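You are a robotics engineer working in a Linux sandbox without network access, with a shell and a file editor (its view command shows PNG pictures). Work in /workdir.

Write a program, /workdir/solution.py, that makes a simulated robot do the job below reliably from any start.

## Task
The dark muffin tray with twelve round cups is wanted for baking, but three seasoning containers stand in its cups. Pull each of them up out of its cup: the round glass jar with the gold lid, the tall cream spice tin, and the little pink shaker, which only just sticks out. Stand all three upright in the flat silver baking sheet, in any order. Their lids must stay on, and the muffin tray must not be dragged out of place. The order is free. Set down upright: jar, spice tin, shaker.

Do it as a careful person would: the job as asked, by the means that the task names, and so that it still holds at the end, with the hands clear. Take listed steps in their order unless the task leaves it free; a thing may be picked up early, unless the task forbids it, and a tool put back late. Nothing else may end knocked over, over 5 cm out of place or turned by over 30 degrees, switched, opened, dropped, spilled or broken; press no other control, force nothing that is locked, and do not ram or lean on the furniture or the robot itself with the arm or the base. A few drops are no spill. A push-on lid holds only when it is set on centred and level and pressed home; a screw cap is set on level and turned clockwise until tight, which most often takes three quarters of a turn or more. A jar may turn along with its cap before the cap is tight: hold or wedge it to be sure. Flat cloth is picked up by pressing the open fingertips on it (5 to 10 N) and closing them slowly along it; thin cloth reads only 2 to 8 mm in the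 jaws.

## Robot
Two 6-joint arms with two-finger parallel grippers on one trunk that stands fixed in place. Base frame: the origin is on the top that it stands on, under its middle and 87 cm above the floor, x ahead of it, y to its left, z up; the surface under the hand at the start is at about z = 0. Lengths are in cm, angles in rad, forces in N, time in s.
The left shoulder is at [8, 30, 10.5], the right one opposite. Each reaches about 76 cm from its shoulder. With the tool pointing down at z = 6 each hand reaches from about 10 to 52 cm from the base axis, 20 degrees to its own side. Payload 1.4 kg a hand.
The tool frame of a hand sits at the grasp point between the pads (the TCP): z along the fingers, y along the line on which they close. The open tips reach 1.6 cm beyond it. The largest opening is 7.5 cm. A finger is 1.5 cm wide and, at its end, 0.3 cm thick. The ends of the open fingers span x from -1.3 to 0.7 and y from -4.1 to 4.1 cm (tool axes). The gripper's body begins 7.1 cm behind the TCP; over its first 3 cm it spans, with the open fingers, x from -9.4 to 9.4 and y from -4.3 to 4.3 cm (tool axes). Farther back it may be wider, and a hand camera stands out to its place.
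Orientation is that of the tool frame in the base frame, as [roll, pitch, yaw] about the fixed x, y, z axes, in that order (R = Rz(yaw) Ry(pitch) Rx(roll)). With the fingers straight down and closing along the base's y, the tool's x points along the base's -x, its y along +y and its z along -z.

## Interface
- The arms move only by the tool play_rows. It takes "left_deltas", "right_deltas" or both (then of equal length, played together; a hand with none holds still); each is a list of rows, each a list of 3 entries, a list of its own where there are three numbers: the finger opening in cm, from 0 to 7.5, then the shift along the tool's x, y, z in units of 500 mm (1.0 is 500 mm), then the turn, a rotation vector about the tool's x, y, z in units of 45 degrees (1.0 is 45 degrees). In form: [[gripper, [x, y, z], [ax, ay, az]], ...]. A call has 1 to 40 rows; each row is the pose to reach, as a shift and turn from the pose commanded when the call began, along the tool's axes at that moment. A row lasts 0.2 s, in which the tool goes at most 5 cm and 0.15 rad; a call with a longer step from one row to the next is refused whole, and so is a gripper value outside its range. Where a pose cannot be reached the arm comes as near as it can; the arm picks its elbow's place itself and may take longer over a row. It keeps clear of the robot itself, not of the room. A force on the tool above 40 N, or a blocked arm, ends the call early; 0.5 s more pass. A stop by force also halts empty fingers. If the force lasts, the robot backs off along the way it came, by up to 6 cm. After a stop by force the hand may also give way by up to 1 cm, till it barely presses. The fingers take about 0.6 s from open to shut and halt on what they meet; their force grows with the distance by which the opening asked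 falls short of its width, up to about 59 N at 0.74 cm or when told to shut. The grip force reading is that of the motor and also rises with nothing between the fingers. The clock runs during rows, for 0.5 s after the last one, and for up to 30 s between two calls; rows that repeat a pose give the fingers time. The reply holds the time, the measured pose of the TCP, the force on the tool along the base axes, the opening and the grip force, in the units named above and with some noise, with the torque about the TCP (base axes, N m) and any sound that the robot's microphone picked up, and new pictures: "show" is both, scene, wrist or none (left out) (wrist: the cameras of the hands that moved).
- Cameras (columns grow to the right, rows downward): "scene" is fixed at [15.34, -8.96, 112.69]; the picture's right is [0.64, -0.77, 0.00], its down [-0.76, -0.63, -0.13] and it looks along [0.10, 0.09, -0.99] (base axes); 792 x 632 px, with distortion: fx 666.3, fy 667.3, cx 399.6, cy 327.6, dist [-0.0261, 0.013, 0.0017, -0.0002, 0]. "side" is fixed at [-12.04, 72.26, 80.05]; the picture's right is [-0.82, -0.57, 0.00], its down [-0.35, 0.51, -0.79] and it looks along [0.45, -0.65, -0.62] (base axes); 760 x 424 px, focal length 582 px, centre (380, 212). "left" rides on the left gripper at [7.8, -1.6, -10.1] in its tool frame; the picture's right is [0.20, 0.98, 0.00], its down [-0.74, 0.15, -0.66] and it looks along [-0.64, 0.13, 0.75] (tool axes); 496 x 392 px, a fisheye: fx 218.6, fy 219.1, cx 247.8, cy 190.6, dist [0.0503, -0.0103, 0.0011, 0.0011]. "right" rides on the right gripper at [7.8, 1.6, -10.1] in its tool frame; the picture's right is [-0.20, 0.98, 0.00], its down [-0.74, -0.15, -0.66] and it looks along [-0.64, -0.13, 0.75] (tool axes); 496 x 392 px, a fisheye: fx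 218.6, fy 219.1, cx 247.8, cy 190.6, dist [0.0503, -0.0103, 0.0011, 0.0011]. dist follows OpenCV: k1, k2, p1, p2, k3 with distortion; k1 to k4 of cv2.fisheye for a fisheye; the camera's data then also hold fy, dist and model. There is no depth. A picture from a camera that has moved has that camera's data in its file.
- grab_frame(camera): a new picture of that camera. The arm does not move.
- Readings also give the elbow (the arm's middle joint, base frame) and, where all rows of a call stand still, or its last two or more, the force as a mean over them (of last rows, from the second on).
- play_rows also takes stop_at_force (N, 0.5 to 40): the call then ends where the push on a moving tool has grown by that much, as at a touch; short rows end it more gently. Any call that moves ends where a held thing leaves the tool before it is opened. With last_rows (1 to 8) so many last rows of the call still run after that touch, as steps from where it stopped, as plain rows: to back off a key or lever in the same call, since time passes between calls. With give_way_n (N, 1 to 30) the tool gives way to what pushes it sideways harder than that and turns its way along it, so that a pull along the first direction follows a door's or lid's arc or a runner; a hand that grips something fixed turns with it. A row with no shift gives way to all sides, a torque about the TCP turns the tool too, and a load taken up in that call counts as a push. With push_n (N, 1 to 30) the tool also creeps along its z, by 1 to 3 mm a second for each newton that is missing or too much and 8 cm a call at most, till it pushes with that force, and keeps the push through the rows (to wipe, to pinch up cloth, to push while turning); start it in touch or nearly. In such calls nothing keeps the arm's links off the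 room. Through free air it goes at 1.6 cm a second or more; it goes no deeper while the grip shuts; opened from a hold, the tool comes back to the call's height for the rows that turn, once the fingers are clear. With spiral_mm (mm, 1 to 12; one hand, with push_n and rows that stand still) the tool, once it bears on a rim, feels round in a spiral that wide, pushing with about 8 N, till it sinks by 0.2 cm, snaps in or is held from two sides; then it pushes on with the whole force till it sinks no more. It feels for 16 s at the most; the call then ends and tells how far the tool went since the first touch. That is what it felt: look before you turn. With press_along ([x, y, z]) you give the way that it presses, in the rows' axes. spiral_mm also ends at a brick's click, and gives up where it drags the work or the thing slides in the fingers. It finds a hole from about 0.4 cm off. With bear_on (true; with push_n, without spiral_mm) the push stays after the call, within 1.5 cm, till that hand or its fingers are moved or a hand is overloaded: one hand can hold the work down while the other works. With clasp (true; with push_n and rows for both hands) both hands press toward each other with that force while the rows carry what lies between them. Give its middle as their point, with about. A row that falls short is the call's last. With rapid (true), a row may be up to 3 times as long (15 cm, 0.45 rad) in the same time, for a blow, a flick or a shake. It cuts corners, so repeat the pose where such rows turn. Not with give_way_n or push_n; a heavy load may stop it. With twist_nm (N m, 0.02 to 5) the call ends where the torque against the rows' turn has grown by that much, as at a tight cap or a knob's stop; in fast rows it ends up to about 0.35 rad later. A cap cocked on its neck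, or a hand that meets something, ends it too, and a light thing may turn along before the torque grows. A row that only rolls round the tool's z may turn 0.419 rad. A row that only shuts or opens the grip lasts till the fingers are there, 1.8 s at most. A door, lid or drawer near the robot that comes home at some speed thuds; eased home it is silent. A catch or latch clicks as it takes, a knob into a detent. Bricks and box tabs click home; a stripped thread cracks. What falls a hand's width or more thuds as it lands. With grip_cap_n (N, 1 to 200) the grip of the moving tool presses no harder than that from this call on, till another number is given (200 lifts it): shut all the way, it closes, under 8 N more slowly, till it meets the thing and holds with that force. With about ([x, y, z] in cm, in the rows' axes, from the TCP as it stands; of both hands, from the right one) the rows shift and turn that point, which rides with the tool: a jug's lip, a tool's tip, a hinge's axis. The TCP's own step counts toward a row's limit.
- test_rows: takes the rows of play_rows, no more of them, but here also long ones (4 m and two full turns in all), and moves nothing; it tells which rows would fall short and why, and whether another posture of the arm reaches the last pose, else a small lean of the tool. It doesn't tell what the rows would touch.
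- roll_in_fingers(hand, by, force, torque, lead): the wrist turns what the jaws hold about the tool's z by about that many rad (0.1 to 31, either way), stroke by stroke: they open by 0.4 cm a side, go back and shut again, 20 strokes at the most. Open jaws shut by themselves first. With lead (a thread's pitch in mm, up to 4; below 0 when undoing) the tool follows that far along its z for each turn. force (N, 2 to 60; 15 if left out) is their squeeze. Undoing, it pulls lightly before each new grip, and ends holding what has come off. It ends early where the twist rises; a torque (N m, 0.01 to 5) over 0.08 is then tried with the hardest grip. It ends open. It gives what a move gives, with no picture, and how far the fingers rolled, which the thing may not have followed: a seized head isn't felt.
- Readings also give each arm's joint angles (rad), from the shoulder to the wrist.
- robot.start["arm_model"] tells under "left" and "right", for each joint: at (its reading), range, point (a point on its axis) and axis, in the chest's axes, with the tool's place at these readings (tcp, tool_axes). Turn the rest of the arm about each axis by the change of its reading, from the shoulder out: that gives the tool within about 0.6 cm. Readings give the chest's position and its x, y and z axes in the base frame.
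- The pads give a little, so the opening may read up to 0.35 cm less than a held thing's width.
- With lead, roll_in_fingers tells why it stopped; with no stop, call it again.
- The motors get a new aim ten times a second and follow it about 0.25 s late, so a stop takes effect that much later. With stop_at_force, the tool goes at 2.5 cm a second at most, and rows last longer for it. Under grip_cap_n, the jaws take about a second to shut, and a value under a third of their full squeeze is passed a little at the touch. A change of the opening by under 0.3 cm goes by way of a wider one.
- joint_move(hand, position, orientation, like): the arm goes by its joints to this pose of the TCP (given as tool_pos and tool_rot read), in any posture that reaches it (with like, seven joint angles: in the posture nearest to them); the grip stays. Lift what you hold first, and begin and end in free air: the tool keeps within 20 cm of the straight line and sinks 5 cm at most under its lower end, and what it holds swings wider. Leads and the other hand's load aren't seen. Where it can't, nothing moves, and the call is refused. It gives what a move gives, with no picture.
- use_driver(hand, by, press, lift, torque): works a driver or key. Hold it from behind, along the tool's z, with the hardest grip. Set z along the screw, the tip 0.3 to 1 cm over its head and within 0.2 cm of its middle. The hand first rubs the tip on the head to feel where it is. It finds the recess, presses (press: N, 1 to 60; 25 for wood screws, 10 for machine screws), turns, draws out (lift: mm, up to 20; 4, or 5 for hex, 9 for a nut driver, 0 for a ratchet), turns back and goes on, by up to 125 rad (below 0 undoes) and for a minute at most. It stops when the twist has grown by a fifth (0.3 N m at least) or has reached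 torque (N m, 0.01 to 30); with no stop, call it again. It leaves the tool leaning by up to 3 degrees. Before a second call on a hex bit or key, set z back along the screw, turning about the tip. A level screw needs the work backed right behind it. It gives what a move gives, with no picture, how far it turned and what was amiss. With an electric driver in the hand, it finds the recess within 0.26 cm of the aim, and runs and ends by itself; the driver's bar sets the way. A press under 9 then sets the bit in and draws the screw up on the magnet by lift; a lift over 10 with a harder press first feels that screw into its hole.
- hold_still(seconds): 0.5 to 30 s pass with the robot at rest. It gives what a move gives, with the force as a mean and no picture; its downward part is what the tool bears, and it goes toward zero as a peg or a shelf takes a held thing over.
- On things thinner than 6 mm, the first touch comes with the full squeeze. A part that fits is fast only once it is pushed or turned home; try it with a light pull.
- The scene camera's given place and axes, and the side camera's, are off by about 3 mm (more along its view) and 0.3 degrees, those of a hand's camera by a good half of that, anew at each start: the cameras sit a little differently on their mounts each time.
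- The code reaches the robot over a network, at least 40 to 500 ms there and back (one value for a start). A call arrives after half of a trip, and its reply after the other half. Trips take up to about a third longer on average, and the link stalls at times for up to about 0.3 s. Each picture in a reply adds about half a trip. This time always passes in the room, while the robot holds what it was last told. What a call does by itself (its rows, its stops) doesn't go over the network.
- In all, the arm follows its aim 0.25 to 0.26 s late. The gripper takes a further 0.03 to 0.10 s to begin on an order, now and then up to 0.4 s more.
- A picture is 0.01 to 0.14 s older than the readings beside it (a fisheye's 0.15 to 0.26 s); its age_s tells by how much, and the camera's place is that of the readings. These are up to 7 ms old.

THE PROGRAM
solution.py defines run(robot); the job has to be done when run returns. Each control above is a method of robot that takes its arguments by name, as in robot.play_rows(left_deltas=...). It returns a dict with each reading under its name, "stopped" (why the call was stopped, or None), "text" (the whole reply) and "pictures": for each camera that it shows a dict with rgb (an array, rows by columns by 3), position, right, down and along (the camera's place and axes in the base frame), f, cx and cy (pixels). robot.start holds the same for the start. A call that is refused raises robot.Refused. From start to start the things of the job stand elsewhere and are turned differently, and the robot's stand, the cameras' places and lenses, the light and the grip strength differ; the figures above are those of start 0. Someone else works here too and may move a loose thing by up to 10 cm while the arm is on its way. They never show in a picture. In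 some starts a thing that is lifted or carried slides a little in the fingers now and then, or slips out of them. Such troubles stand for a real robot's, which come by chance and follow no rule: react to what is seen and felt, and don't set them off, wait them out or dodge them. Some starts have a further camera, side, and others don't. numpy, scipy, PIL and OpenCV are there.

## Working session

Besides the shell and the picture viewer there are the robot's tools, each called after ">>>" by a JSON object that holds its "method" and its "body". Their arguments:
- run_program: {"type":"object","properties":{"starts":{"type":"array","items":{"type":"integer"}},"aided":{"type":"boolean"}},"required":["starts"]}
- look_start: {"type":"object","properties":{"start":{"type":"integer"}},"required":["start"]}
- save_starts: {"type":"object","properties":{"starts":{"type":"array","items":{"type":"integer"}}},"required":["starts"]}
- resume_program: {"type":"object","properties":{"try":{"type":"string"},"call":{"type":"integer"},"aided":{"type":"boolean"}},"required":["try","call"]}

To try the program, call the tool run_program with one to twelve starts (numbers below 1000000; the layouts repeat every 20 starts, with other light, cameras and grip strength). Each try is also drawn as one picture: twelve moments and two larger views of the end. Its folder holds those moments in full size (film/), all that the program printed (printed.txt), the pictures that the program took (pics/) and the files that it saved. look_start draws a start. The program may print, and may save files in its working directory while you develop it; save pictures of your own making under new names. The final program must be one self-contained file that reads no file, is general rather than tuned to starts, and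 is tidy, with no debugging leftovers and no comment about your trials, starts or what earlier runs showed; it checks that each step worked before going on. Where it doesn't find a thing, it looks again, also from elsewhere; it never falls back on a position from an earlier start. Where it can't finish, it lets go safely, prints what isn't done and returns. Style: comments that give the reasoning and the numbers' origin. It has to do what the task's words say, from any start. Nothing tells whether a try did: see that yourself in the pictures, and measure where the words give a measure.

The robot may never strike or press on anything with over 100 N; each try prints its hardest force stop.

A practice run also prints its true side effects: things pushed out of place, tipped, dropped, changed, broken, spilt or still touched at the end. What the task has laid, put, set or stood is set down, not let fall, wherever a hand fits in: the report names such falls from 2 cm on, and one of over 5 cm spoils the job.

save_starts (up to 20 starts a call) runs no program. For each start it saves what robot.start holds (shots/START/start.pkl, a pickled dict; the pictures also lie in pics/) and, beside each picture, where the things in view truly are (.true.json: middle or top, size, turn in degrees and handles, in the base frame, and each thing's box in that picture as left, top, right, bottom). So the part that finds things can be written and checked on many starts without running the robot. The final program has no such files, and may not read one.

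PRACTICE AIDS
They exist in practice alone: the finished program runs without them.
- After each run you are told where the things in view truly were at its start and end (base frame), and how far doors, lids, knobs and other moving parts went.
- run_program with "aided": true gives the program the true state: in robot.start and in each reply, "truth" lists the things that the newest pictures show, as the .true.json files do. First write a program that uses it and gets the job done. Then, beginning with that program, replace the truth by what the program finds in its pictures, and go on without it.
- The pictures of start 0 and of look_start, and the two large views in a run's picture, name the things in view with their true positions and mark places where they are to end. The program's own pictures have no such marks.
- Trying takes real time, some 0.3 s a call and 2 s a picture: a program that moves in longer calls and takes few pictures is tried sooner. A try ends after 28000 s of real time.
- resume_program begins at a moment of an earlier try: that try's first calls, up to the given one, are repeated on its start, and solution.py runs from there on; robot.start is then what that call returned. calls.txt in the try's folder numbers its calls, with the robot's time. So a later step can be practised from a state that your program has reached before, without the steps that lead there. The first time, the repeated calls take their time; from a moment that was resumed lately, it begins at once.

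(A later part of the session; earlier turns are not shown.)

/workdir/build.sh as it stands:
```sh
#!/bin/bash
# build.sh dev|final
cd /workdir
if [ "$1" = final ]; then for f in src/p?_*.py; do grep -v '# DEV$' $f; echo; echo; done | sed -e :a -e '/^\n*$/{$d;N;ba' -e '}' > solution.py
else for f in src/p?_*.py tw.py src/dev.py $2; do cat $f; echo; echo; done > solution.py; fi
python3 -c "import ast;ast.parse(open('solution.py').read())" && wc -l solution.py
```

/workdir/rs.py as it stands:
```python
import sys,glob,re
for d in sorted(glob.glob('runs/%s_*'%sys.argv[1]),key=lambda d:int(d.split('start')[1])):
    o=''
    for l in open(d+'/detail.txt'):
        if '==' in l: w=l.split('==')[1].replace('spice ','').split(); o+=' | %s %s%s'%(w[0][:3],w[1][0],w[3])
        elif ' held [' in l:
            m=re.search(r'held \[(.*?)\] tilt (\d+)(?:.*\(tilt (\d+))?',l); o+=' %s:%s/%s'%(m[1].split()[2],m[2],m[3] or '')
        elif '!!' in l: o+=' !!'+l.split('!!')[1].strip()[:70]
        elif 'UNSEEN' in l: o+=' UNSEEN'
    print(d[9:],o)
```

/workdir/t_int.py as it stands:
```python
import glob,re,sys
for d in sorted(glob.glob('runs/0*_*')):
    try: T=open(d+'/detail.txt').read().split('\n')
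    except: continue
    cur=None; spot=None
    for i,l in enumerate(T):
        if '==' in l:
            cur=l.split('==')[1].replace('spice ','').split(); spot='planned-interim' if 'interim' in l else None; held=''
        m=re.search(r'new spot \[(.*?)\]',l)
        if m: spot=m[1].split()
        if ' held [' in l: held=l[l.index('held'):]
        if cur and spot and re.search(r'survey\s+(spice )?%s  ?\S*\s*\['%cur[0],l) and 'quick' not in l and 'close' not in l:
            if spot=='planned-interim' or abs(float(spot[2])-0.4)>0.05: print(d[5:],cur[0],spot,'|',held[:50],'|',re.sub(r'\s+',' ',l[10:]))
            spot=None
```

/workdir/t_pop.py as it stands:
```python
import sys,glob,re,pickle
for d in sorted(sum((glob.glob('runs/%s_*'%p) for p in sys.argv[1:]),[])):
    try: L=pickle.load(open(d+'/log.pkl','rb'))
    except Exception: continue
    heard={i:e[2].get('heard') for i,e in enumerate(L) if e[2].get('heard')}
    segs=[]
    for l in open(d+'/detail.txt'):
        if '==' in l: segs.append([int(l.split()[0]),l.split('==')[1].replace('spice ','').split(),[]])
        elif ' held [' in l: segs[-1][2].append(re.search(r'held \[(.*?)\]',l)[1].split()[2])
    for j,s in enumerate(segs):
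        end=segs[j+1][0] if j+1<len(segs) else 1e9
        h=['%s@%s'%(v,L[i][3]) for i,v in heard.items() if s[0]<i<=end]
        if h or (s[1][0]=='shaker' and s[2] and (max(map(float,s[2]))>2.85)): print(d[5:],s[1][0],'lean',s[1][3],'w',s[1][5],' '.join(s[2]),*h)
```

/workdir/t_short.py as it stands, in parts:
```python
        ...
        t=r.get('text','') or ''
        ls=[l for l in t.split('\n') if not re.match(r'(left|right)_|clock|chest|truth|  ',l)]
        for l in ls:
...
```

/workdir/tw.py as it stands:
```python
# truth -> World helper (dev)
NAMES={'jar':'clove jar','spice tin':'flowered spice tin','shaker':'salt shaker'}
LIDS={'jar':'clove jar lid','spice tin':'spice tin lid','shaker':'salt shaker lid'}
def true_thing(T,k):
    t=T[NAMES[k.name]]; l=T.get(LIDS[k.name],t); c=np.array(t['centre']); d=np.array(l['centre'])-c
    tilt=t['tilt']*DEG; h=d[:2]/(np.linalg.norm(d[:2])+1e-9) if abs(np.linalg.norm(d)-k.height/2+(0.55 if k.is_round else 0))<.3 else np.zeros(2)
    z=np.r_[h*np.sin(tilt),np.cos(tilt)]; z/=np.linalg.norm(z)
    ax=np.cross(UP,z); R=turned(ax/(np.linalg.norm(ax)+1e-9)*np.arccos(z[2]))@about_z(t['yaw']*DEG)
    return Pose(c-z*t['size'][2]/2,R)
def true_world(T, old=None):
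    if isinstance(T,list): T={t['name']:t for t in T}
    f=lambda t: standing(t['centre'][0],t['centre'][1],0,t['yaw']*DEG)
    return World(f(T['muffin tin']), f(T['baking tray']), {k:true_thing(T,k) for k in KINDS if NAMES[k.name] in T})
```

>>> {"method": "run_program", "body": {"starts": [1,134,153,5,18,2,110,7,17,12], "aided": true}}

```text
start 1: the program ran to its end; ended at 426 s after 180 calls; force stops 0; side effects: none; picture: runs/031_start1/film.png
truly, at the start (base frame, cm): clove jar middle [27.8, -6.0, 7.9], turned 180.0 degrees; baking sheet top [43.6, 31.9, 0.4], turned -35.0 degrees; flowered spice tin middle [44.3, -14.0, 7.5], turned -180.0 degrees; salt shaker middle [36.0, 2.0, 2.5], turned 180.0 degrees; baking tray middle [43.6, 31.9, 0.9], turned -35.0 degrees; spice tin lid middle [44.3, -14.0, 12.4], turned -180.0 degrees; muffin tin middle [36.0, -10.0, 1.6], turned -90.0 degrees; clove jar lid middle [28.0, -6.0, 12.4], turned 180.0 degrees; salt shaker lid middle [36.0, 2.0, 4.9], turned 180.0 degrees
truly, at the end (base frame, cm): clove jar middle [35.1, 33.1, 5.3], turned -109.0 degrees; baking sheet top [43.6, 31.9, 0.4], turned -35.0 degrees; flowered spice tin middle [46.1, 33.5, 5.0], turned -178.0 degrees; salt shaker middle [46.1, 23.9, 2.5], turned 143.0 degrees; clove jar lid middle [35.1, 33.1, 9.8], turned -109.0 degrees
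Trouble: the spice tin has slid down too far to be carried on.
Trouble: the jar has slid down too far to be carried on.
Trouble: the shaker has slid down too far to be carried on.

start 134: the program ran to its end; ended at 440 s after 189 calls; force stops 0; side effects: none; picture: runs/031_start134/film.png
truly, at the start (base frame, cm): clove jar middle [25.5, -11.0, 7.9], turned 180.0 degrees; baking sheet top [38.5, 30.2, 0.4], turned -36.0 degrees; flowered spice tin middle [42.0, -19.0, 7.5], turned -180.0 degrees; salt shaker middle [33.7, -3.0, 2.5], turned 180.0 degrees; spice tin lid middle [42.0, -19.0, 12.4], turned -180.0 degrees; baking tray middle [38.5, 30.2, 0.9], turned -36.0 degrees; muffin tin middle [33.7, -15.0, 1.6], turned -90.0 degrees; clove jar lid middle [25.7, -11.0, 12.4], turned 180.0 degrees; salt shaker lid middle [33.7, -3.0, 4.9], turned 180.0 degrees
truly, at the end (base frame, cm): clove jar middle [37.8, 30.7, 5.3], turned -126.0 degrees; baking sheet top [38.5, 30.2, 0.4], turned -36.0 degrees; flowered spice tin middle [42.0, 19.6, 5.0], turned -126.0 degrees; salt shaker middle [26.8, 32.4, 2.5], turned -114.0 degrees; salt shaker lid middle [26.8, 32.4, 4.9], turned -114.0 degrees; clove jar lid middle [37.8, 30.7, 9.8], turned -126.0 degrees
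Trouble: the jar has slid down too far to be carried on.
Trouble: the spice tin has slid down too far to be carried on.
Trouble: the shaker has slid down too far to be carried on.

start 153: the program ran to its end; ended at 441 s after 192 calls; force stops 0; side effects: none; picture: runs/031_start153/film.png
truly, at the start (base frame, cm): clove jar middle [21.8, -31.0, 7.9], turned 180.0 degrees; baking sheet top [46.0, 1.1, 0.4], turned -179.0 degrees; flowered spice tin middle [38.3, -39.0, 7.5], turned -180.0 degrees; salt shaker middle [30.0, -23.0, 2.5], turned 180.0 degrees; spice tin lid middle [38.3, -39.0, 12.4], turned -180.0 degrees; salt shaker lid middle [30.0, -23.0, 4.9], turned 180.0 degrees; muffin tin middle [30.0, -35.0, 1.6], turned -90.0 degrees; clove jar lid middle [22.0, -31.0, 12.4], turned 180.0 degrees; baking tray middle [46.0, 1.1, 0.9], turned -179.0 degrees
truly, at the end (base frame, cm): clove jar middle [35.7, 5.2, 5.3], turned -87.0 degrees; baking sheet top [46.0, 1.1, 0.4], turned -179.0 degrees; flowered spice tin middle [44.5, -3.8, 5.0], turned -145.0 degrees; salt shaker middle [33.0, -7.2, 2.5], turned -169.0 degrees; muffin tin middle [30.0, -35.0, 1.6], turned -90.0 degrees
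Trouble: the spice tin has slid down too far to be carried on.
Trouble: the shaker has slid down too far to be carried on.
Trouble: the jar has slid down too far to be carried on.
Trouble: the jar has slid down too far to be carried on.

start 5: the program ran to its end; ended at 399 s after 167 calls; force stops 0; side effects: none; picture: runs/031_start5/film.png
truly, at the start (base frame, cm): clove jar middle [21.8, -24.4, 7.9], turned 180.0 degrees; baking sheet top [43.4, 13.7, 0.4], turned -13.0 degrees; flowered spice tin middle [38.3, -32.4, 7.5], turned -180.0 degrees; salt shaker middle [30.0, -16.4, 2.5], turned 180.0 degrees; spice tin lid middle [38.3, -32.4, 12.4], turned -180.0 degrees; salt shaker lid middle [30.0, -16.4, 4.9], turned 180.0 degrees; muffin tin middle [30.0, -28.4, 1.6], turned -90.0 degrees; clove jar lid middle [22.0, -24.4, 12.4], turned 180.0 degrees; baking tray middle [43.4, 13.7, 0.9], turned -13.0 degrees
truly, at the end (base frame, cm): clove jar middle [34.3, 19.7, 5.3], turned -132.0 degrees; baking sheet top [43.4, 13.7, 0.4], turned -13.0 degrees; flowered spice tin middle [48.4, 12.8, 5.0], turned -119.0 degrees; salt shaker middle [37.9, 9.2, 2.5], turned -128.0 degrees; muffin tin middle [30.0, -28.4, 1.6], turned -90.0 degrees
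Trouble: the shaker has slid down too far to be carried on.
Trouble: the jar has slid down too far to be carried on.
Trouble: the spice tin has slid down too far to be carried on.

start 18: the program ran to its end; ended at 379 s after 150 calls; force stops 0; side effects: none; picture: runs/031_start18/film.png
truly, at the start (base frame, cm): clove jar middle [29.1, -11.0, 7.9], turned 180.0 degrees; baking sheet top [38.7, 29.1, 0.4], turned 30.0 degrees; flowered spice tin middle [45.6, -19.0, 7.5], turned -180.0 degrees; salt shaker middle [37.3, -3.0, 2.5], turned 180.0 degrees; baking tray middle [38.7, 29.1, 0.9], turned 30.0 degrees; spice tin lid middle [45.6, -19.0, 12.4], turned -180.0 degrees; muffin tin middle [37.3, -15.0, 1.6], turned -90.0 degrees; clove jar lid middle [29.3, -11.0, 12.4], turned 180.0 degrees; salt shaker lid middle [37.3, -3.0, 4.9], turned 180.0 degrees
truly, at the end (base frame, cm): clove jar middle [31.7, 20.2, 5.3], turned -129.0 degrees; baking sheet top [38.7, 29.1, 0.4], turned 30.0 degrees; flowered spice tin middle [37.8, 31.2, 5.0], turned -118.0 degrees; salt shaker middle [23.4, 29.0, 2.5], turned -140.0 degrees; salt shaker lid middle [23.4, 29.0, 4.9], turned -140.0 degrees; spice tin lid middle [37.8, 31.2, 9.8], turned -118.0 degrees
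Trouble: the jar has slid down too far to be carried on.
Trouble: the spice tin has slid down too far to be carried on.
Trouble: the shaker has slid down too far to be carried on.

start 2: the program ran to its end; ended at 377 s after 148 calls; force stops 0; side effects: none; picture: runs/031_start2/film.png
truly, at the start (base frame, cm): clove jar middle [44.0, 11.0, 7.9], turned 0.0 degrees; baking sheet top [30.9, -26.0, 0.4], turned -100.0 degrees; flowered spice tin middle [27.5, 19.0, 7.5], turned 0.0 degrees; salt shaker middle [35.8, 3.0, 2.5], turned 0.0 degrees; baking tray middle [30.9, -26.0, 0.9], turned -100.0 degrees; spice tin lid middle [27.5, 19.0, 12.4], turned 0.0 degrees; clove jar lid middle [43.8, 11.0, 12.4], turned 0.0 degrees; muffin tin middle [35.8, 15.0, 1.6], turned 90.0 degrees; salt shaker lid middle [35.8, 3.0, 4.9], turned 0.0 degrees
truly, at the end (base frame, cm): clove jar middle [35.7, -24.5, 5.3], turned 3.0 degrees; baking sheet top [30.9, -26.0, 0.4], turned -100.0 degrees; flowered spice tin middle [28.9, -14.6, 5.0], turned -62.0 degrees; salt shaker middle [25.5, -27.3, 2.5], turned -23.0 degrees; salt shaker lid middle [25.5, -27.3, 4.9], turned -23.0 degrees; clove jar lid middle [35.7, -24.5, 9.8], turned 3.0 degrees; baking tray middle [30.9, -26.0, 0.9], turned -100.0 degrees
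Trouble: the spice tin has slid down too far to be carried on.
Trouble: the jar has slid down too far to be carried on.
Trouble: the shaker has slid down too far to be carried on.

start 110: the program ran to its end; ended at 417 s after 173 calls; force stops 0; side effects: none; picture: runs/031_start110/film.png
truly, at the start (base frame, cm): clove jar middle [21.8, 13.3, 7.9], turned 180.0 degrees; baking sheet top [41.3, 52.7, 0.4], turned -136.0 degrees; flowered spice tin middle [38.3, 5.3, 7.5], turned -180.0 degrees; salt shaker middle [30.0, 21.3, 2.5], turned 180.0 degrees; salt shaker lid middle [30.0, 21.3, 4.9], turned 180.0 degrees; clove jar lid middle [22.0, 13.3, 12.4], turned 180.0 degrees; spice tin lid middle [38.3, 5.3, 12.4], turned -180.0 degrees; muffin tin middle [30.0, 9.3, 1.6], turned -90.0 degrees; baking tray middle [41.3, 52.7, 0.9], turned -136.0 degrees
truly, at the end (base frame, cm): clove jar middle [43.2, 54.3, 5.3], turned -93.0 degrees; baking sheet top [41.3, 52.7, 0.4], turned -136.0 degrees; flowered spice tin middle [32.1, 47.4, 5.0], turned -150.0 degrees; salt shaker middle [36.0, 38.0, 2.5], turned 166.0 degrees; spice tin lid middle [32.1, 47.4, 9.8], turned -150.0 degrees; clove jar lid middle [43.2, 54.3, 9.8], turned -93.0 degrees; salt shaker lid middle [36.0, 38.0, 4.9], turned 166.0 degrees; baking tray middle [41.3, 52.7, 0.9], turned -136.0 degrees
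Trouble: the spice tin has slid down too far to be carried on.
Trouble: the jar has slid down too far to be carried on.
Trouble: the shaker has slid down too far to be carried on.

start 7: the program ran to its end; ended at 451 s after 177 calls; force stops 0; side effects: none; picture: runs/031_start7/film.png
truly, at the start (base frame, cm): clove jar middle [21.8, -17.1, 7.9], turned 180.0 degrees; baking sheet top [36.7, 24.8, 0.4], turned -19.0 degrees; flowered spice tin middle [38.3, -25.1, 7.5], turned -180.0 degrees; salt shaker middle [30.0, -9.1, 2.5], turned 180.0 degrees; spice tin lid middle [38.3, -25.1, 12.4], turned -180.0 degrees; baking tray middle [36.7, 24.8, 0.9], turned -19.0 degrees; muffin tin middle [30.0, -21.1, 1.6], turned -90.0 degrees; clove jar lid middle [22.0, -17.1, 12.4], turned 180.0 degrees; salt shaker lid middle [30.0, -9.1, 4.9], turned 180.0 degrees
truly, at the end (base frame, cm): clove jar middle [33.1, 26.2, 5.3], turned -99.0 degrees; baking sheet top [36.7, 24.8, 0.4], turned -19.0 degrees; flowered spice tin middle [42.2, 18.9, 5.0], turned -126.0 degrees; salt shaker middle [21.7, 22.3, 2.5], turned 96.0 degrees; clove jar lid middle [33.1, 26.2, 9.8], turned -99.0 degrees; salt shaker lid middle [21.7, 22.3, 4.9], turned 96.0 degrees
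Trouble: the jar has slid down too far to be carried on.
Trouble: the spice tin has slid down too far to be carried on.
Trouble: the shaker has slid down too far to be carried on.

start 17: the program ran to its end; ended at 498 s after 213 calls; force stops 0; side effects: none; picture: runs/031_start17/film.png
truly, at the start (base frame, cm): clove jar middle [38.7, 11.0, 7.9], turned 0.0 degrees; baking sheet top [36.8, -28.6, 0.4], turned 136.0 degrees; flowered spice tin middle [22.2, 19.0, 7.5], turned 0.0 degrees; salt shaker middle [30.5, 3.0, 2.5], turned 0.0 degrees; baking tray middle [36.8, -28.6, 0.9], turned 136.0 degrees; clove jar lid middle [38.5, 11.0, 12.4], turned 0.0 degrees; spice tin lid middle [22.2, 19.0, 12.4], turned 0.0 degrees; muffin tin middle [30.5, 15.0, 1.6], turned 90.0 degrees; salt shaker lid middle [30.5, 3.0, 4.9], turned 0.0 degrees
truly, at the end (base frame, cm): clove jar middle [39.0, -26.7, 5.3], turned -38.0 degrees; baking sheet top [36.8, -28.6, 0.4], turned 136.0 degrees; flowered spice tin middle [26.4, -25.5, 5.0], turned -70.0 degrees; salt shaker middle [32.3, -17.1, 2.5], turned 27.0 degrees; spice tin lid middle [26.4, -25.4, 9.8], turned -70.0 degrees; clove jar lid middle [39.0, -26.7, 9.8], turned -38.0 degrees; baking tray middle [36.8, -28.6, 0.9], turned 136.0 degrees
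Trouble: the jar has slid down too far to be carried on.
Trouble: the shaker has slid down too far to be carried on.
Trouble: the jar has slid down too far to be carried on.
Trouble: the spice tin has slid down too far to be carried on.

start 12: the program ran to its end; ended at 336 s after 146 calls; force stops 0; side effects: none; picture: runs/031_start12/film.png
truly, at the start (base frame, cm): clove jar middle [30.1, -11.0, 7.9], turned 180.0 degrees; baking sheet top [36.0, 20.0, 0.4], turned -6.0 degrees; flowered spice tin middle [46.6, -19.0, 7.5], turned -180.0 degrees; salt shaker middle [38.3, -3.0, 2.5], turned 180.0 degrees; spice tin lid middle [46.6, -19.0, 12.4], turned -180.0 degrees; baking tray middle [36.0, 20.0, 0.9], turned -6.0 degrees; muffin tin middle [38.3, -15.0, 1.6], turned -90.0 degrees; clove jar lid middle [30.3, -11.0, 12.4], turned 180.0 degrees; salt shaker lid middle [38.3, -3.0, 4.9], turned 180.0 degrees
truly, at the end (base frame, cm): clove jar middle [28.5, 23.0, 5.3], turned -160.0 degrees; baking sheet top [36.0, 20.0, 0.4], turned -6.0 degrees; flowered spice tin middle [24.4, 14.3, 5.0], turned -111.0 degrees; salt shaker middle [37.7, 14.8, 2.5], turned 155.0 degrees; clove jar lid middle [28.5, 23.0, 9.8], turned -160.0 degrees
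Trouble: the jar has slid down too far to be carried on.
Trouble: the shaker has slid down too far to be carried on.
Trouble: the spice tin has slid down too far to be carried on.
```

```bash
cd /workdir && export OMP_NUM_THREADS=1 && python t_int.py | grep ^031 | cut -c1-200; python rs.py 031 | sed 's/!!Trouble: the [a-z ]* has slid down too far to be carried on./!!/g'; python t_pop.py 031
```

```text
031_start1 tin ['40.7', '-9.9', '3.3'] | held [-1.6 -0.1  6.1] tilt 2 TRUE d[-0.2 -0.2 -0.3 |  spice tin [ 40.6 -10.5 3.3] tilt 0 TRUE d[-0. -0.1 0.1] ang 0 (tilt 0)
031_start1 jar ['32.4', '-9.9', '3.3'] | held [ 0.1 -0.1  7.3] tilt 1 TRUE d[0.  0.1 0.1] a |  jar [ 32.4 -10.3 3.3] tilt 2 TRUE d[-0.3 0.1 0. ] ang 2 (tilt 0)
031_start1 shaker ['36.', '12.', '0.'] | held [ 0.3 -0.1  2.9] tilt 0 TRUE d[ 0.  -0.1 -0.2 |  shaker [36.3 11.9 0. ] tilt 0 TRUE d[0.2 0. 0. ] ang 0 (tilt 0)
031_start110 tin ['34.8', '1.9', '3.3'] | held [-0.8  0.2  5. ] tilt 0 TRUE d[-0.7 -0.1  0.1 |  spice tin [35.3 1.9 3.3] tilt 0 TRUE d[-0.1 0.1 0.1] ang 0 (tilt 0)
031_start110 jar ['26.5', '9.9', '3.3'] | held [0.1 0.2 7.2] tilt 0 TRUE d[-0.1 -0.3 -0.1] a |  jar [27. 9.5 3.3] tilt 1 TRUE d[-0. -0.1 0. ] ang 1 (tilt 0)
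031_start110 shaker ['34.7', '17.9', '3.3'] | held [-0.4  0.2  2.7] tilt 0 TRUE d[ 0.1 -0.1 -0.1 |  shaker [34.8 18.2 3.3] tilt 0 TRUE d[0. 0.1 0.1] ang 0 (tilt 0)
031_start12 jar ['34.5', '-14.7', '3.3'] | held [-0.1  0.   7.5] tilt 1 TRUE d[-0.   0.2 -0.1 |  jar [ 35.1 -14.5 3.3] tilt 0 TRUE d[-0.1 0.1 0. ] ang 2 (tilt 1)
031_start12 tin ['34.5', '-6.8', '3.3'] | held [-1.2  0.2  5. ] tilt 0 TRUE d[-0.   0.3  0.3 |  spice tin [34.7 -6.7 3.3] tilt 0 TRUE d[-0.1 0. 0.1] ang 1 (tilt 1)
031_start134 jar ['30.1', '-15.3', '3.3'] | held [ 0.  -0.2  7.5] tilt 0 TRUE d[-0.   0.   0.2 |  jar [ 30.3 -15.4 3.3] tilt 0 TRUE d[0. 0.1 0. ] ang 0 (tilt 0)
031_start134 tin ['38.3', '-15.4', '3.3'] | held [-0.8  0.1  6.5] tilt 3 TRUE d[-0.4  0.2  0.3 |  spice tin [ 38.9 -15.3 3.3] tilt 1 TRUE d[0. 0. 0.1] ang 0 (tilt 0)
031_start134 shaker ['30.1', '-7.3', '3.3'] | held [-0.3 -0.1  2.7] tilt 1 TRUE d[-0.  -0.2  0.1 |  shaker [30.3 -7.4 3.3] tilt 0 TRUE d[ 0. -0. 0.1] ang 0 (tilt 0)
031_start153 tin ['34.8', '-34.5', '3.3'] | held [-0.8  0.1  5. ] tilt 1 TRUE d[-0.2  0.3  0.3 |  spice tin [ 35. -34.7 3.3] tilt 0 TRUE d[-0. -0.1 0.1] ang 0 (tilt 0)
031_start153 shaker ['34.8', '-26.5', '3.3'] | held [-0.2  0.1  2.6] tilt 1 TRUE d[0.1 0.2 0. ] a |  shaker [ 34.8 -26.6 3.3] tilt 0 TRUE d[-0.1 0. 0.1] ang 0 (tilt 0)
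031_start153 jar ['26.6', '-26.5', '3.3'] | held [0.  0.  7.3] tilt 0 TRUE d[-0.   0.1  0. ] a |  jar [ 26.6 -26.9 3.3] tilt 0 TRUE d[-0. 0.1 0. ] ang 0 (tilt 0)
031_start153 jar ['26.6', '-26.5', '3.3'] | held [ 0.1 -0.4  7.1] tilt 1 TRUE d[-0.1  0.   0.1 |  jar [ 26.9 -26.7 3.2] tilt 2 TRUE d[-0. 0.2 -0. ] ang 2 (tilt 0)
031_start17 jar ['34.2', '15.2', '3.3'] | held [-0.  -0.1  7.4] tilt 1 TRUE d[-0.4  0.2  0.2 |  jar [34.6 15.4 3.3] tilt 2 TRUE d[-0.1 0. 0. ] ang 2 (tilt 0)
031_start17 shaker ['26.', '7.2', '3.3'] | held [-0.3  0.1  2.6] tilt 0 TRUE d[-0.5  0.3 -0.  |  shaker [26.4 7.2 3.3] tilt 0 TRUE d[-0. -0.1 0.1] ang 0 (tilt 0)
031_start17 jar ['34.2', '7.2', '3.3'] | held [-0.3 -0.6  7.8] tilt 1 TRUE d[-0.  -0.1 -0.3 |  jar [34.7 7.9 3.3] tilt 0 TRUE d[-0.1 -0.1 0. ] ang 0 (tilt 0)
031_start17 tin ['26.', '7.2', '3.3'] | held [-1.3  0.3  6.2] tilt 3 TRUE d[-0.  -0.1  0.3 |  spice tin [26.3 7. 3.3] tilt 0 TRUE d[-0.1 0.1 0.1] ang 1 (tilt 0)
031_start18 tin ['41.9', '-15.4', '3.3'] | held [-0.9 -0.1  4.8] tilt 0 TRUE d[-0.5  0.2  0.4 |  spice tin [ 42.8 -15.4 3.3] tilt 1 TRUE d[0.1 0. 0.1] ang 1 (tilt 0)
031_start18 shaker ['33.6', '-7.5', '3.3'] | held [-0.2  0.1  2.4] tilt 0 TRUE d[-0.2 -0.1  0.1 |  shaker [33.7 -7.4 3.3] tilt 0 TRUE d[-0.1 0. 0.1] ang 0 (tilt 0)
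031_start2 jar ['39.9', '15.1', '3.3'] | held [-0.4 -0.6  8.8] tilt 0 TRUE d[-0.2 -0.   0.1 |  jar [40.2 15.4 3.3] tilt 0 TRUE d[-0.1 0. 0. ] ang 0 (tilt 0)
031_start2 shaker ['31.7', '7.1', '3.3'] | held [-0.2  0.   2.8] tilt 0 TRUE d[-0.1  0.2  0.1 |  shaker [31.7 7. 3.3] tilt 0 TRUE d[ 0.1 -0. 0.1] ang 0 (tilt 0)
031_start5 shaker ['34.', '-21.', '3.3'] | held [-0.  -0.2  2.7] tilt 0 TRUE d[ 0.   0.  -0.1 |  shaker [ 34. -21. 3.3] tilt 0 TRUE d[-0. 0. 0.1] ang 0 (tilt 0)
031_start5 jar ['24.', '-4.', '0.'] | held [0.1 0.1 7.5] tilt 0 TRUE d[ 0.  -0.3 -0.4] a |  jar [24.1 -3.7 -0. ] tilt 1 TRUE d[-0. 0. -0.1] ang 1 (tilt 0)
031_start5 tin ['34.', '-37.', '3.3'] | held [-1.1 -0.1  5. ] tilt 0 TRUE d[-0.1 -0.1  0.1 |  spice tin [ 34.3 -37. 3.3] tilt 1 TRUE d[ 0. -0. 0.1] ang 1 (tilt 1)
031_start7 jar ['26.4', '-20.5', '3.3'] | held [ 0.2 -0.1  7.4] tilt 1 TRUE d[0.1 0.  0.2] a |  jar [ 26.5 -20.6 3.3] tilt 0 TRUE d[-0.1 0. 0. ] ang 0 (tilt 0)
031_start7 tin ['34.6', '-20.5', '3.3'] | held [-1.  -0.   4.8] tilt 1 TRUE d[-0.4  0.2  0.2 |  spice tin [ 35.3 -20.5 3.3] tilt 1 TRUE d[0. 0.1 0.1] ang 1 (tilt 0)
031_start7 shaker ['26.4', '-12.5', '3.3'] | held [-0.2  0.1  2.4] tilt 0 TRUE d[-0.1 -0.2  0.  |  shaker [ 26.4 -12.6 3.3] tilt 0 TRUE d[-0. -0. 0.1] ang 0 (tilt 0)
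start1  | tin l50 5.9:12/5 6.:10/5 6.2:6/3 !! 6.3:5/3 6.1:1/1 6.1:1/0 6.1:2/2 | tin l40 2.7:0/1 2.7:1/0 2.7:1/1 2.8:0/1 2.7:0/2 2.7:1/3 | jar l43 7.3:3/2 !! 7.3:3/2 7.3:0/0 7.3:1/0 | sha l10 2.6:0/0 !! 2.6:1/0 2.8:0/1 2.9:0/1 | sha l10 2.5:2/0 2.6:0/2 2.6:0/2 | jar l44 4.9:0/0 4.9:0/0 4.9:0/0 4.9:0/0 5.:1/0 4.9:0/1 4.9:1/1
start2  | tin l30 5.2:1/0 5.2:1/0 5.3:2/1 !! 5.3:2/1 5.2:0/1 5.3:0/3 5.3:0/2 | jar r37 8.8:8/9 !! 8.8:9/9 8.8:9/9 8.8:1/2 8.8:0/0 | sha r15 2.7:1/0 !! 2.8:2/0 2.8:0/0 2.8:0/1 | sha r20 2.5:1/0 2.5:1/0 2.5:0/1 2.5:0/1 | jar r38 4.8:1/0 4.8:1/1 4.8:1/0 4.6:5/1 4.6:5/0 4.5:5/0 4.8:1/0
start5  | sha r14 2.7:2/0 !! 2.7:2/0 2.7:0/1 2.7:0/1 | sha r20 2.7:0/0 2.7:0/0 2.6:0/0 2.6:1/0 | jar l44 7.5:3/2 7.5:3/2 7.5:2/1 !! 7.5:2/1 7.5:0/0 7.5:0/0 | jar l43 4.9:1/0 5.:1/0 5.:1/0 4.9:0/2 5.2:3/0 | tin r34 5.:1/0 !! 5.:1/0 5.:0/0 5.:0/1 | tin r35 3.1:2/0 3.1:2/0 3.:1/0 2.9:1/1 2.9:0/1 3.1:1/5 3.1:1/4
start7  | jar l43 7.4:2/1 !! 7.4:1/1 7.4:0/0 7.4:1/0 | jar l39 4.9:0/0 4.8:0/0 4.8:0/0 4.7:4/0 4.6:5/0 4.6:6/0 4.6:6/0 4.6:6/0 4.6:7/1 | tin r29 4.9:0/0 4.9:1/0 !! 4.9:1/0 4.9:1/1 4.8:1/0 | tin r40 3.:0/0 3.:0/0 3.:0/0 2.9:0/0 2.8:0/0 2.9:1/0 | sha l20 2.5:1/0 !! 2.4:1/0 2.4:0/0 2.4:0/0 | sha l20 2.4:1/0 2.4:1/0 2.5:0/2 2.5:1/2
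start12  | jar r44 7.5:4/3 !! 7.5:4/3 7.4:0/0 7.5:1/0 | sha l19 2.5:0/0 !! 2.5:0/0 2.5:1/0 2.5:0/0 | jar r43 4.8:1/0 4.8:2/1 4.8:0/0 4.8:1/0 4.7:2/0 4.7:5/0 4.7:3/0 | tin r29 5.:1/0 5.:1/0 5.:1/0 !! 5.:1/0 5.1:0/0 5.:0/1 | tin r30 3.:1/0 2.9:0/0 2.9:0/0 2.9:0/0 2.9:0/0
start17  | jar r41 7.3:2/0 !! 7.2:2/0 7.4:0/1 7.4:1/0 | sha r15 2.6:2/0 !! 2.6:2/0 2.6:0/0 2.6:0/1 | sha r20 2.5:1/0 2.7:0/1 2.8:1/3 2.8:1/3 | jar r45 5.:0/0 7.8:1/1 !! 7.8:2/1 7.8:1/1 7.8:0/0 7.8:1/0 | jar r45 4.9:0/0 4.9:0/0 4.9:0/0 5.:0/0 5.:0/0 5.:0/0 5.:1/1 | tin l31 6.5:3/2 6.5:3/2 6.5:2/1 !! 6.5:2/1 6.5:0/0 6.2:3/0 | tin l29 4.5:19/19 4.5:19/19 6.3:40/32 6.3:39/32 6.4:22/16 6.5:16/11 6.3:11/5 6.4:8/4
start18  | jar l43 7.4:2/1 7.4:2/1 7.4:0/0 !! 7.4:0/0 7.3:3/0 7.2:3/0 7.4:0/0 | tin r49 4.8:0/0 !! 4.8:0/0 4.8:0/0 4.8:0/0 | tin l33 3.1:1/0 3.1:1/0 3.2:0/0 3.2:1/0 3.3:0/0 3.3:0/0 3.3:1/1 | sha l15 2.4:2/0 !! 2.4:2/0 2.4:0/1 2.4:0/1 | sha l15 2.9:1/0 2.9:1/0 2.9:0/1 2.9:1/1
start110  | tin l30 4.9:1/0 !! 4.9:2/0 4.9:0/1 5.:0/0 | tin l25 3.3:2/1 3.4:3/1 3.4:3/2 3.3:3/1 3.3:2/2 3.3:1/2 3.3:1/1 | jar l32 7.4:4/2 7.4:5/1 !! 7.1:1/1 7.2:1/1 7.2:0/0 | sha l9 2.6:2/0 !! 2.6:3/0 2.8:0/2 2.7:0/2 | sha l9 2.7:2/0 2.5:0/2 2.7:0/2 | jar l34 4.7:0/0 4.7:0/0 4.7:0/0 4.7:0/1 4.5:4/1 4.5:5/1 4.7:5/2 4.8:1/1
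start134  | jar l43 7.5:2/2 !! 7.5:2/2 7.5:0/0 7.5:0/0 | jar l45 4.9:0/0 4.9:0/0 4.9:0/0 4.8:3/0 4.9:0/0 5.:5/0 5.:6/0 5.:7/0 5.2:3/1 | tin r40 6.1:1/0 6.1:0/0 !! 6.1:0/0 6.1:0/0 6.5:3/0 | tin r41 2.8:0/0 2.7:0/0 3.2:0/0 3.4:1/0 3.4:1/0 | sha l15 2.4:2/0 !! 2.5:2/0 2.7:1/2 2.7:1/3 | sha l20 2.4:1/0 2.9:2/7 3.2:7/11 3.2:8/11 3.2:1/3 3.2:0/3
start153  | tin r20 5.1:1/1 5.1:0/1 !! 5.1:0/1 5.:1/0 5.:1/0 | tin r20 3.2:3/0 3.:2/0 3.:1/2 3.:0/3 3.:0/3 | sha r10 2.4:2/0 !! 2.4:2/0 2.5:1/0 2.6:1/0 | jar l50 7.3:2/2 !! 7.3:2/2 7.3:0/0 7.3:0/0 | jar l45 7.1:0/0 !! 7.2:1/0 7.2:0/0 7.2:0/0 7.1:1/0 | jar r34 4.8:1/0 4.9:0/1 4.6:4/0 4.5:7/0 4.6:6/0 4.8:1/0 | sha r20 2.6:0/0 2.9:2/1 2.9:2/1
031_start1 tin lean 50 w 3.5 5.9 6. 6.2 6.3 6.1 6.1 6.1 pop@lift snap@down
031_start1 shaker lean 10 w 2.8 2.6 2.6 2.8 2.9
031_start134 tin lean 40 w 3.5 6.1 6.1 6.1 6.1 6.5 pop@lift snap@press
031_start134 shaker lean 20 w 2.8 2.4 2.9 3.2 3.2 3.2 3.2
031_start153 shaker lean 20 w 2.8 2.6 2.9 2.9
031_start17 tin lean 31 w 3.5 6.5 6.5 6.5 6.5 6.5 6.2 pop@lift snap@down
031_start18 tin lean 49 w 3.5 4.8 4.8 4.8 4.8 pop@grip snap@down
031_start18 shaker lean 15 w 2.8 2.9 2.9 2.9 2.9
```

```bash
cd /workdir && cp -r src keep/src_031 && grep -l -E "has been moved|not where it was" runs/*/printed.txt | tr '\n' ' '; echo; cat runs/*/printed.txt | grep -E "^Trouble|^Not done|^Giving" | sed -E 's/[0-9.]+ cm/X cm/; s/(jar|spice tin|shaker)/K/; s/(left|right)/S/' | cut -c1-90 | sort | uniq -c | sort -rn | head -30; ./build.sh dev
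```

```text
runs/005_start4/printed.txt runs/007_start19/printed.txt runs/016_start102/printed.txt runs/016_start108/printed.txt runs/022_start134/printed.txt runs/022_start136/printed.txt runs/023_start140/printed.txt runs/023_start142/printed.txt runs/023_start146/printed.txt runs/023_start149/printed.txt runs/025_start131/printed.txt runs/025_start135/printed.txt runs/026_start133/printed.txt runs/026_start134/printed.txt runs/026_start136/printed.txt runs/026_start137/printed.txt runs/027_start134/printed.txt runs/027_start142/printed.txt 
     89 Trouble: dropped.
     64 Not done: the K does not stand on the baking sheet.
     44 Trouble: the K is not where it was.
     44 Trouble: the K has slid down too far to be carried on.
     14 Trouble: the lid of the K can't be pressed.
     10 Not done: the lid of the K has come loose.
      6 Trouble: there is no way to stand the K down.
      5 Trouble: the jaws closed to X cm on the K.
      5 Trouble: the K keeps coming down askew.
      4 Trouble: the tray or the sheet has been moved.
      3 Trouble: the S hand fell short of its goal.
      2 Trouble: the S hand was stopped: stopped in row 7 (left hand): the held thing left the too
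      2 Trouble: the S hand was stopped: stopped in row 1 (left hand): the force on the tool passe
      2 Trouble: the S hand does not see the tray where it was.
      1 Trouble: there is no way to stand the K on the sheet.
      1 Trouble: the S hand was stopped: stopped in row 7 (right hand): the held thing left the to
      1 Trouble: the S hand was stopped: stopped in row 7 (left hand): the arm was blocked (forear
      1 Trouble: the S hand was stopped: stopped in row 6 (left hand): the held thing left the too
      1 Trouble: the S hand was stopped: stopped in row 5 (right hand): the held thing left the to
      1 Trouble: the S hand was stopped: stopped in row 4 (left hand): the force on the tool passe
      1 Trouble: the S hand was stopped: stopped in row 3 (left hand): the force on the tool passe
      1 Trouble: the S hand was stopped: stopped in row 2 (right hand): the force on the tool pass
      1 Trouble: the S hand has no free way.
      1 Trouble: the K has slid too far down.
      1 Trouble: the K does not touch down.
      1 Trouble: a move was refused: row 1 steps farther than a row can; nothing moved.
      1 Not done: the K is not to be found.
      1 Giving up: the S hand was stopped: stopped in row 7 (left hand): the held thing left the t
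      1 Giving up: the S hand fell short of its goal.
1812 solution.py
```

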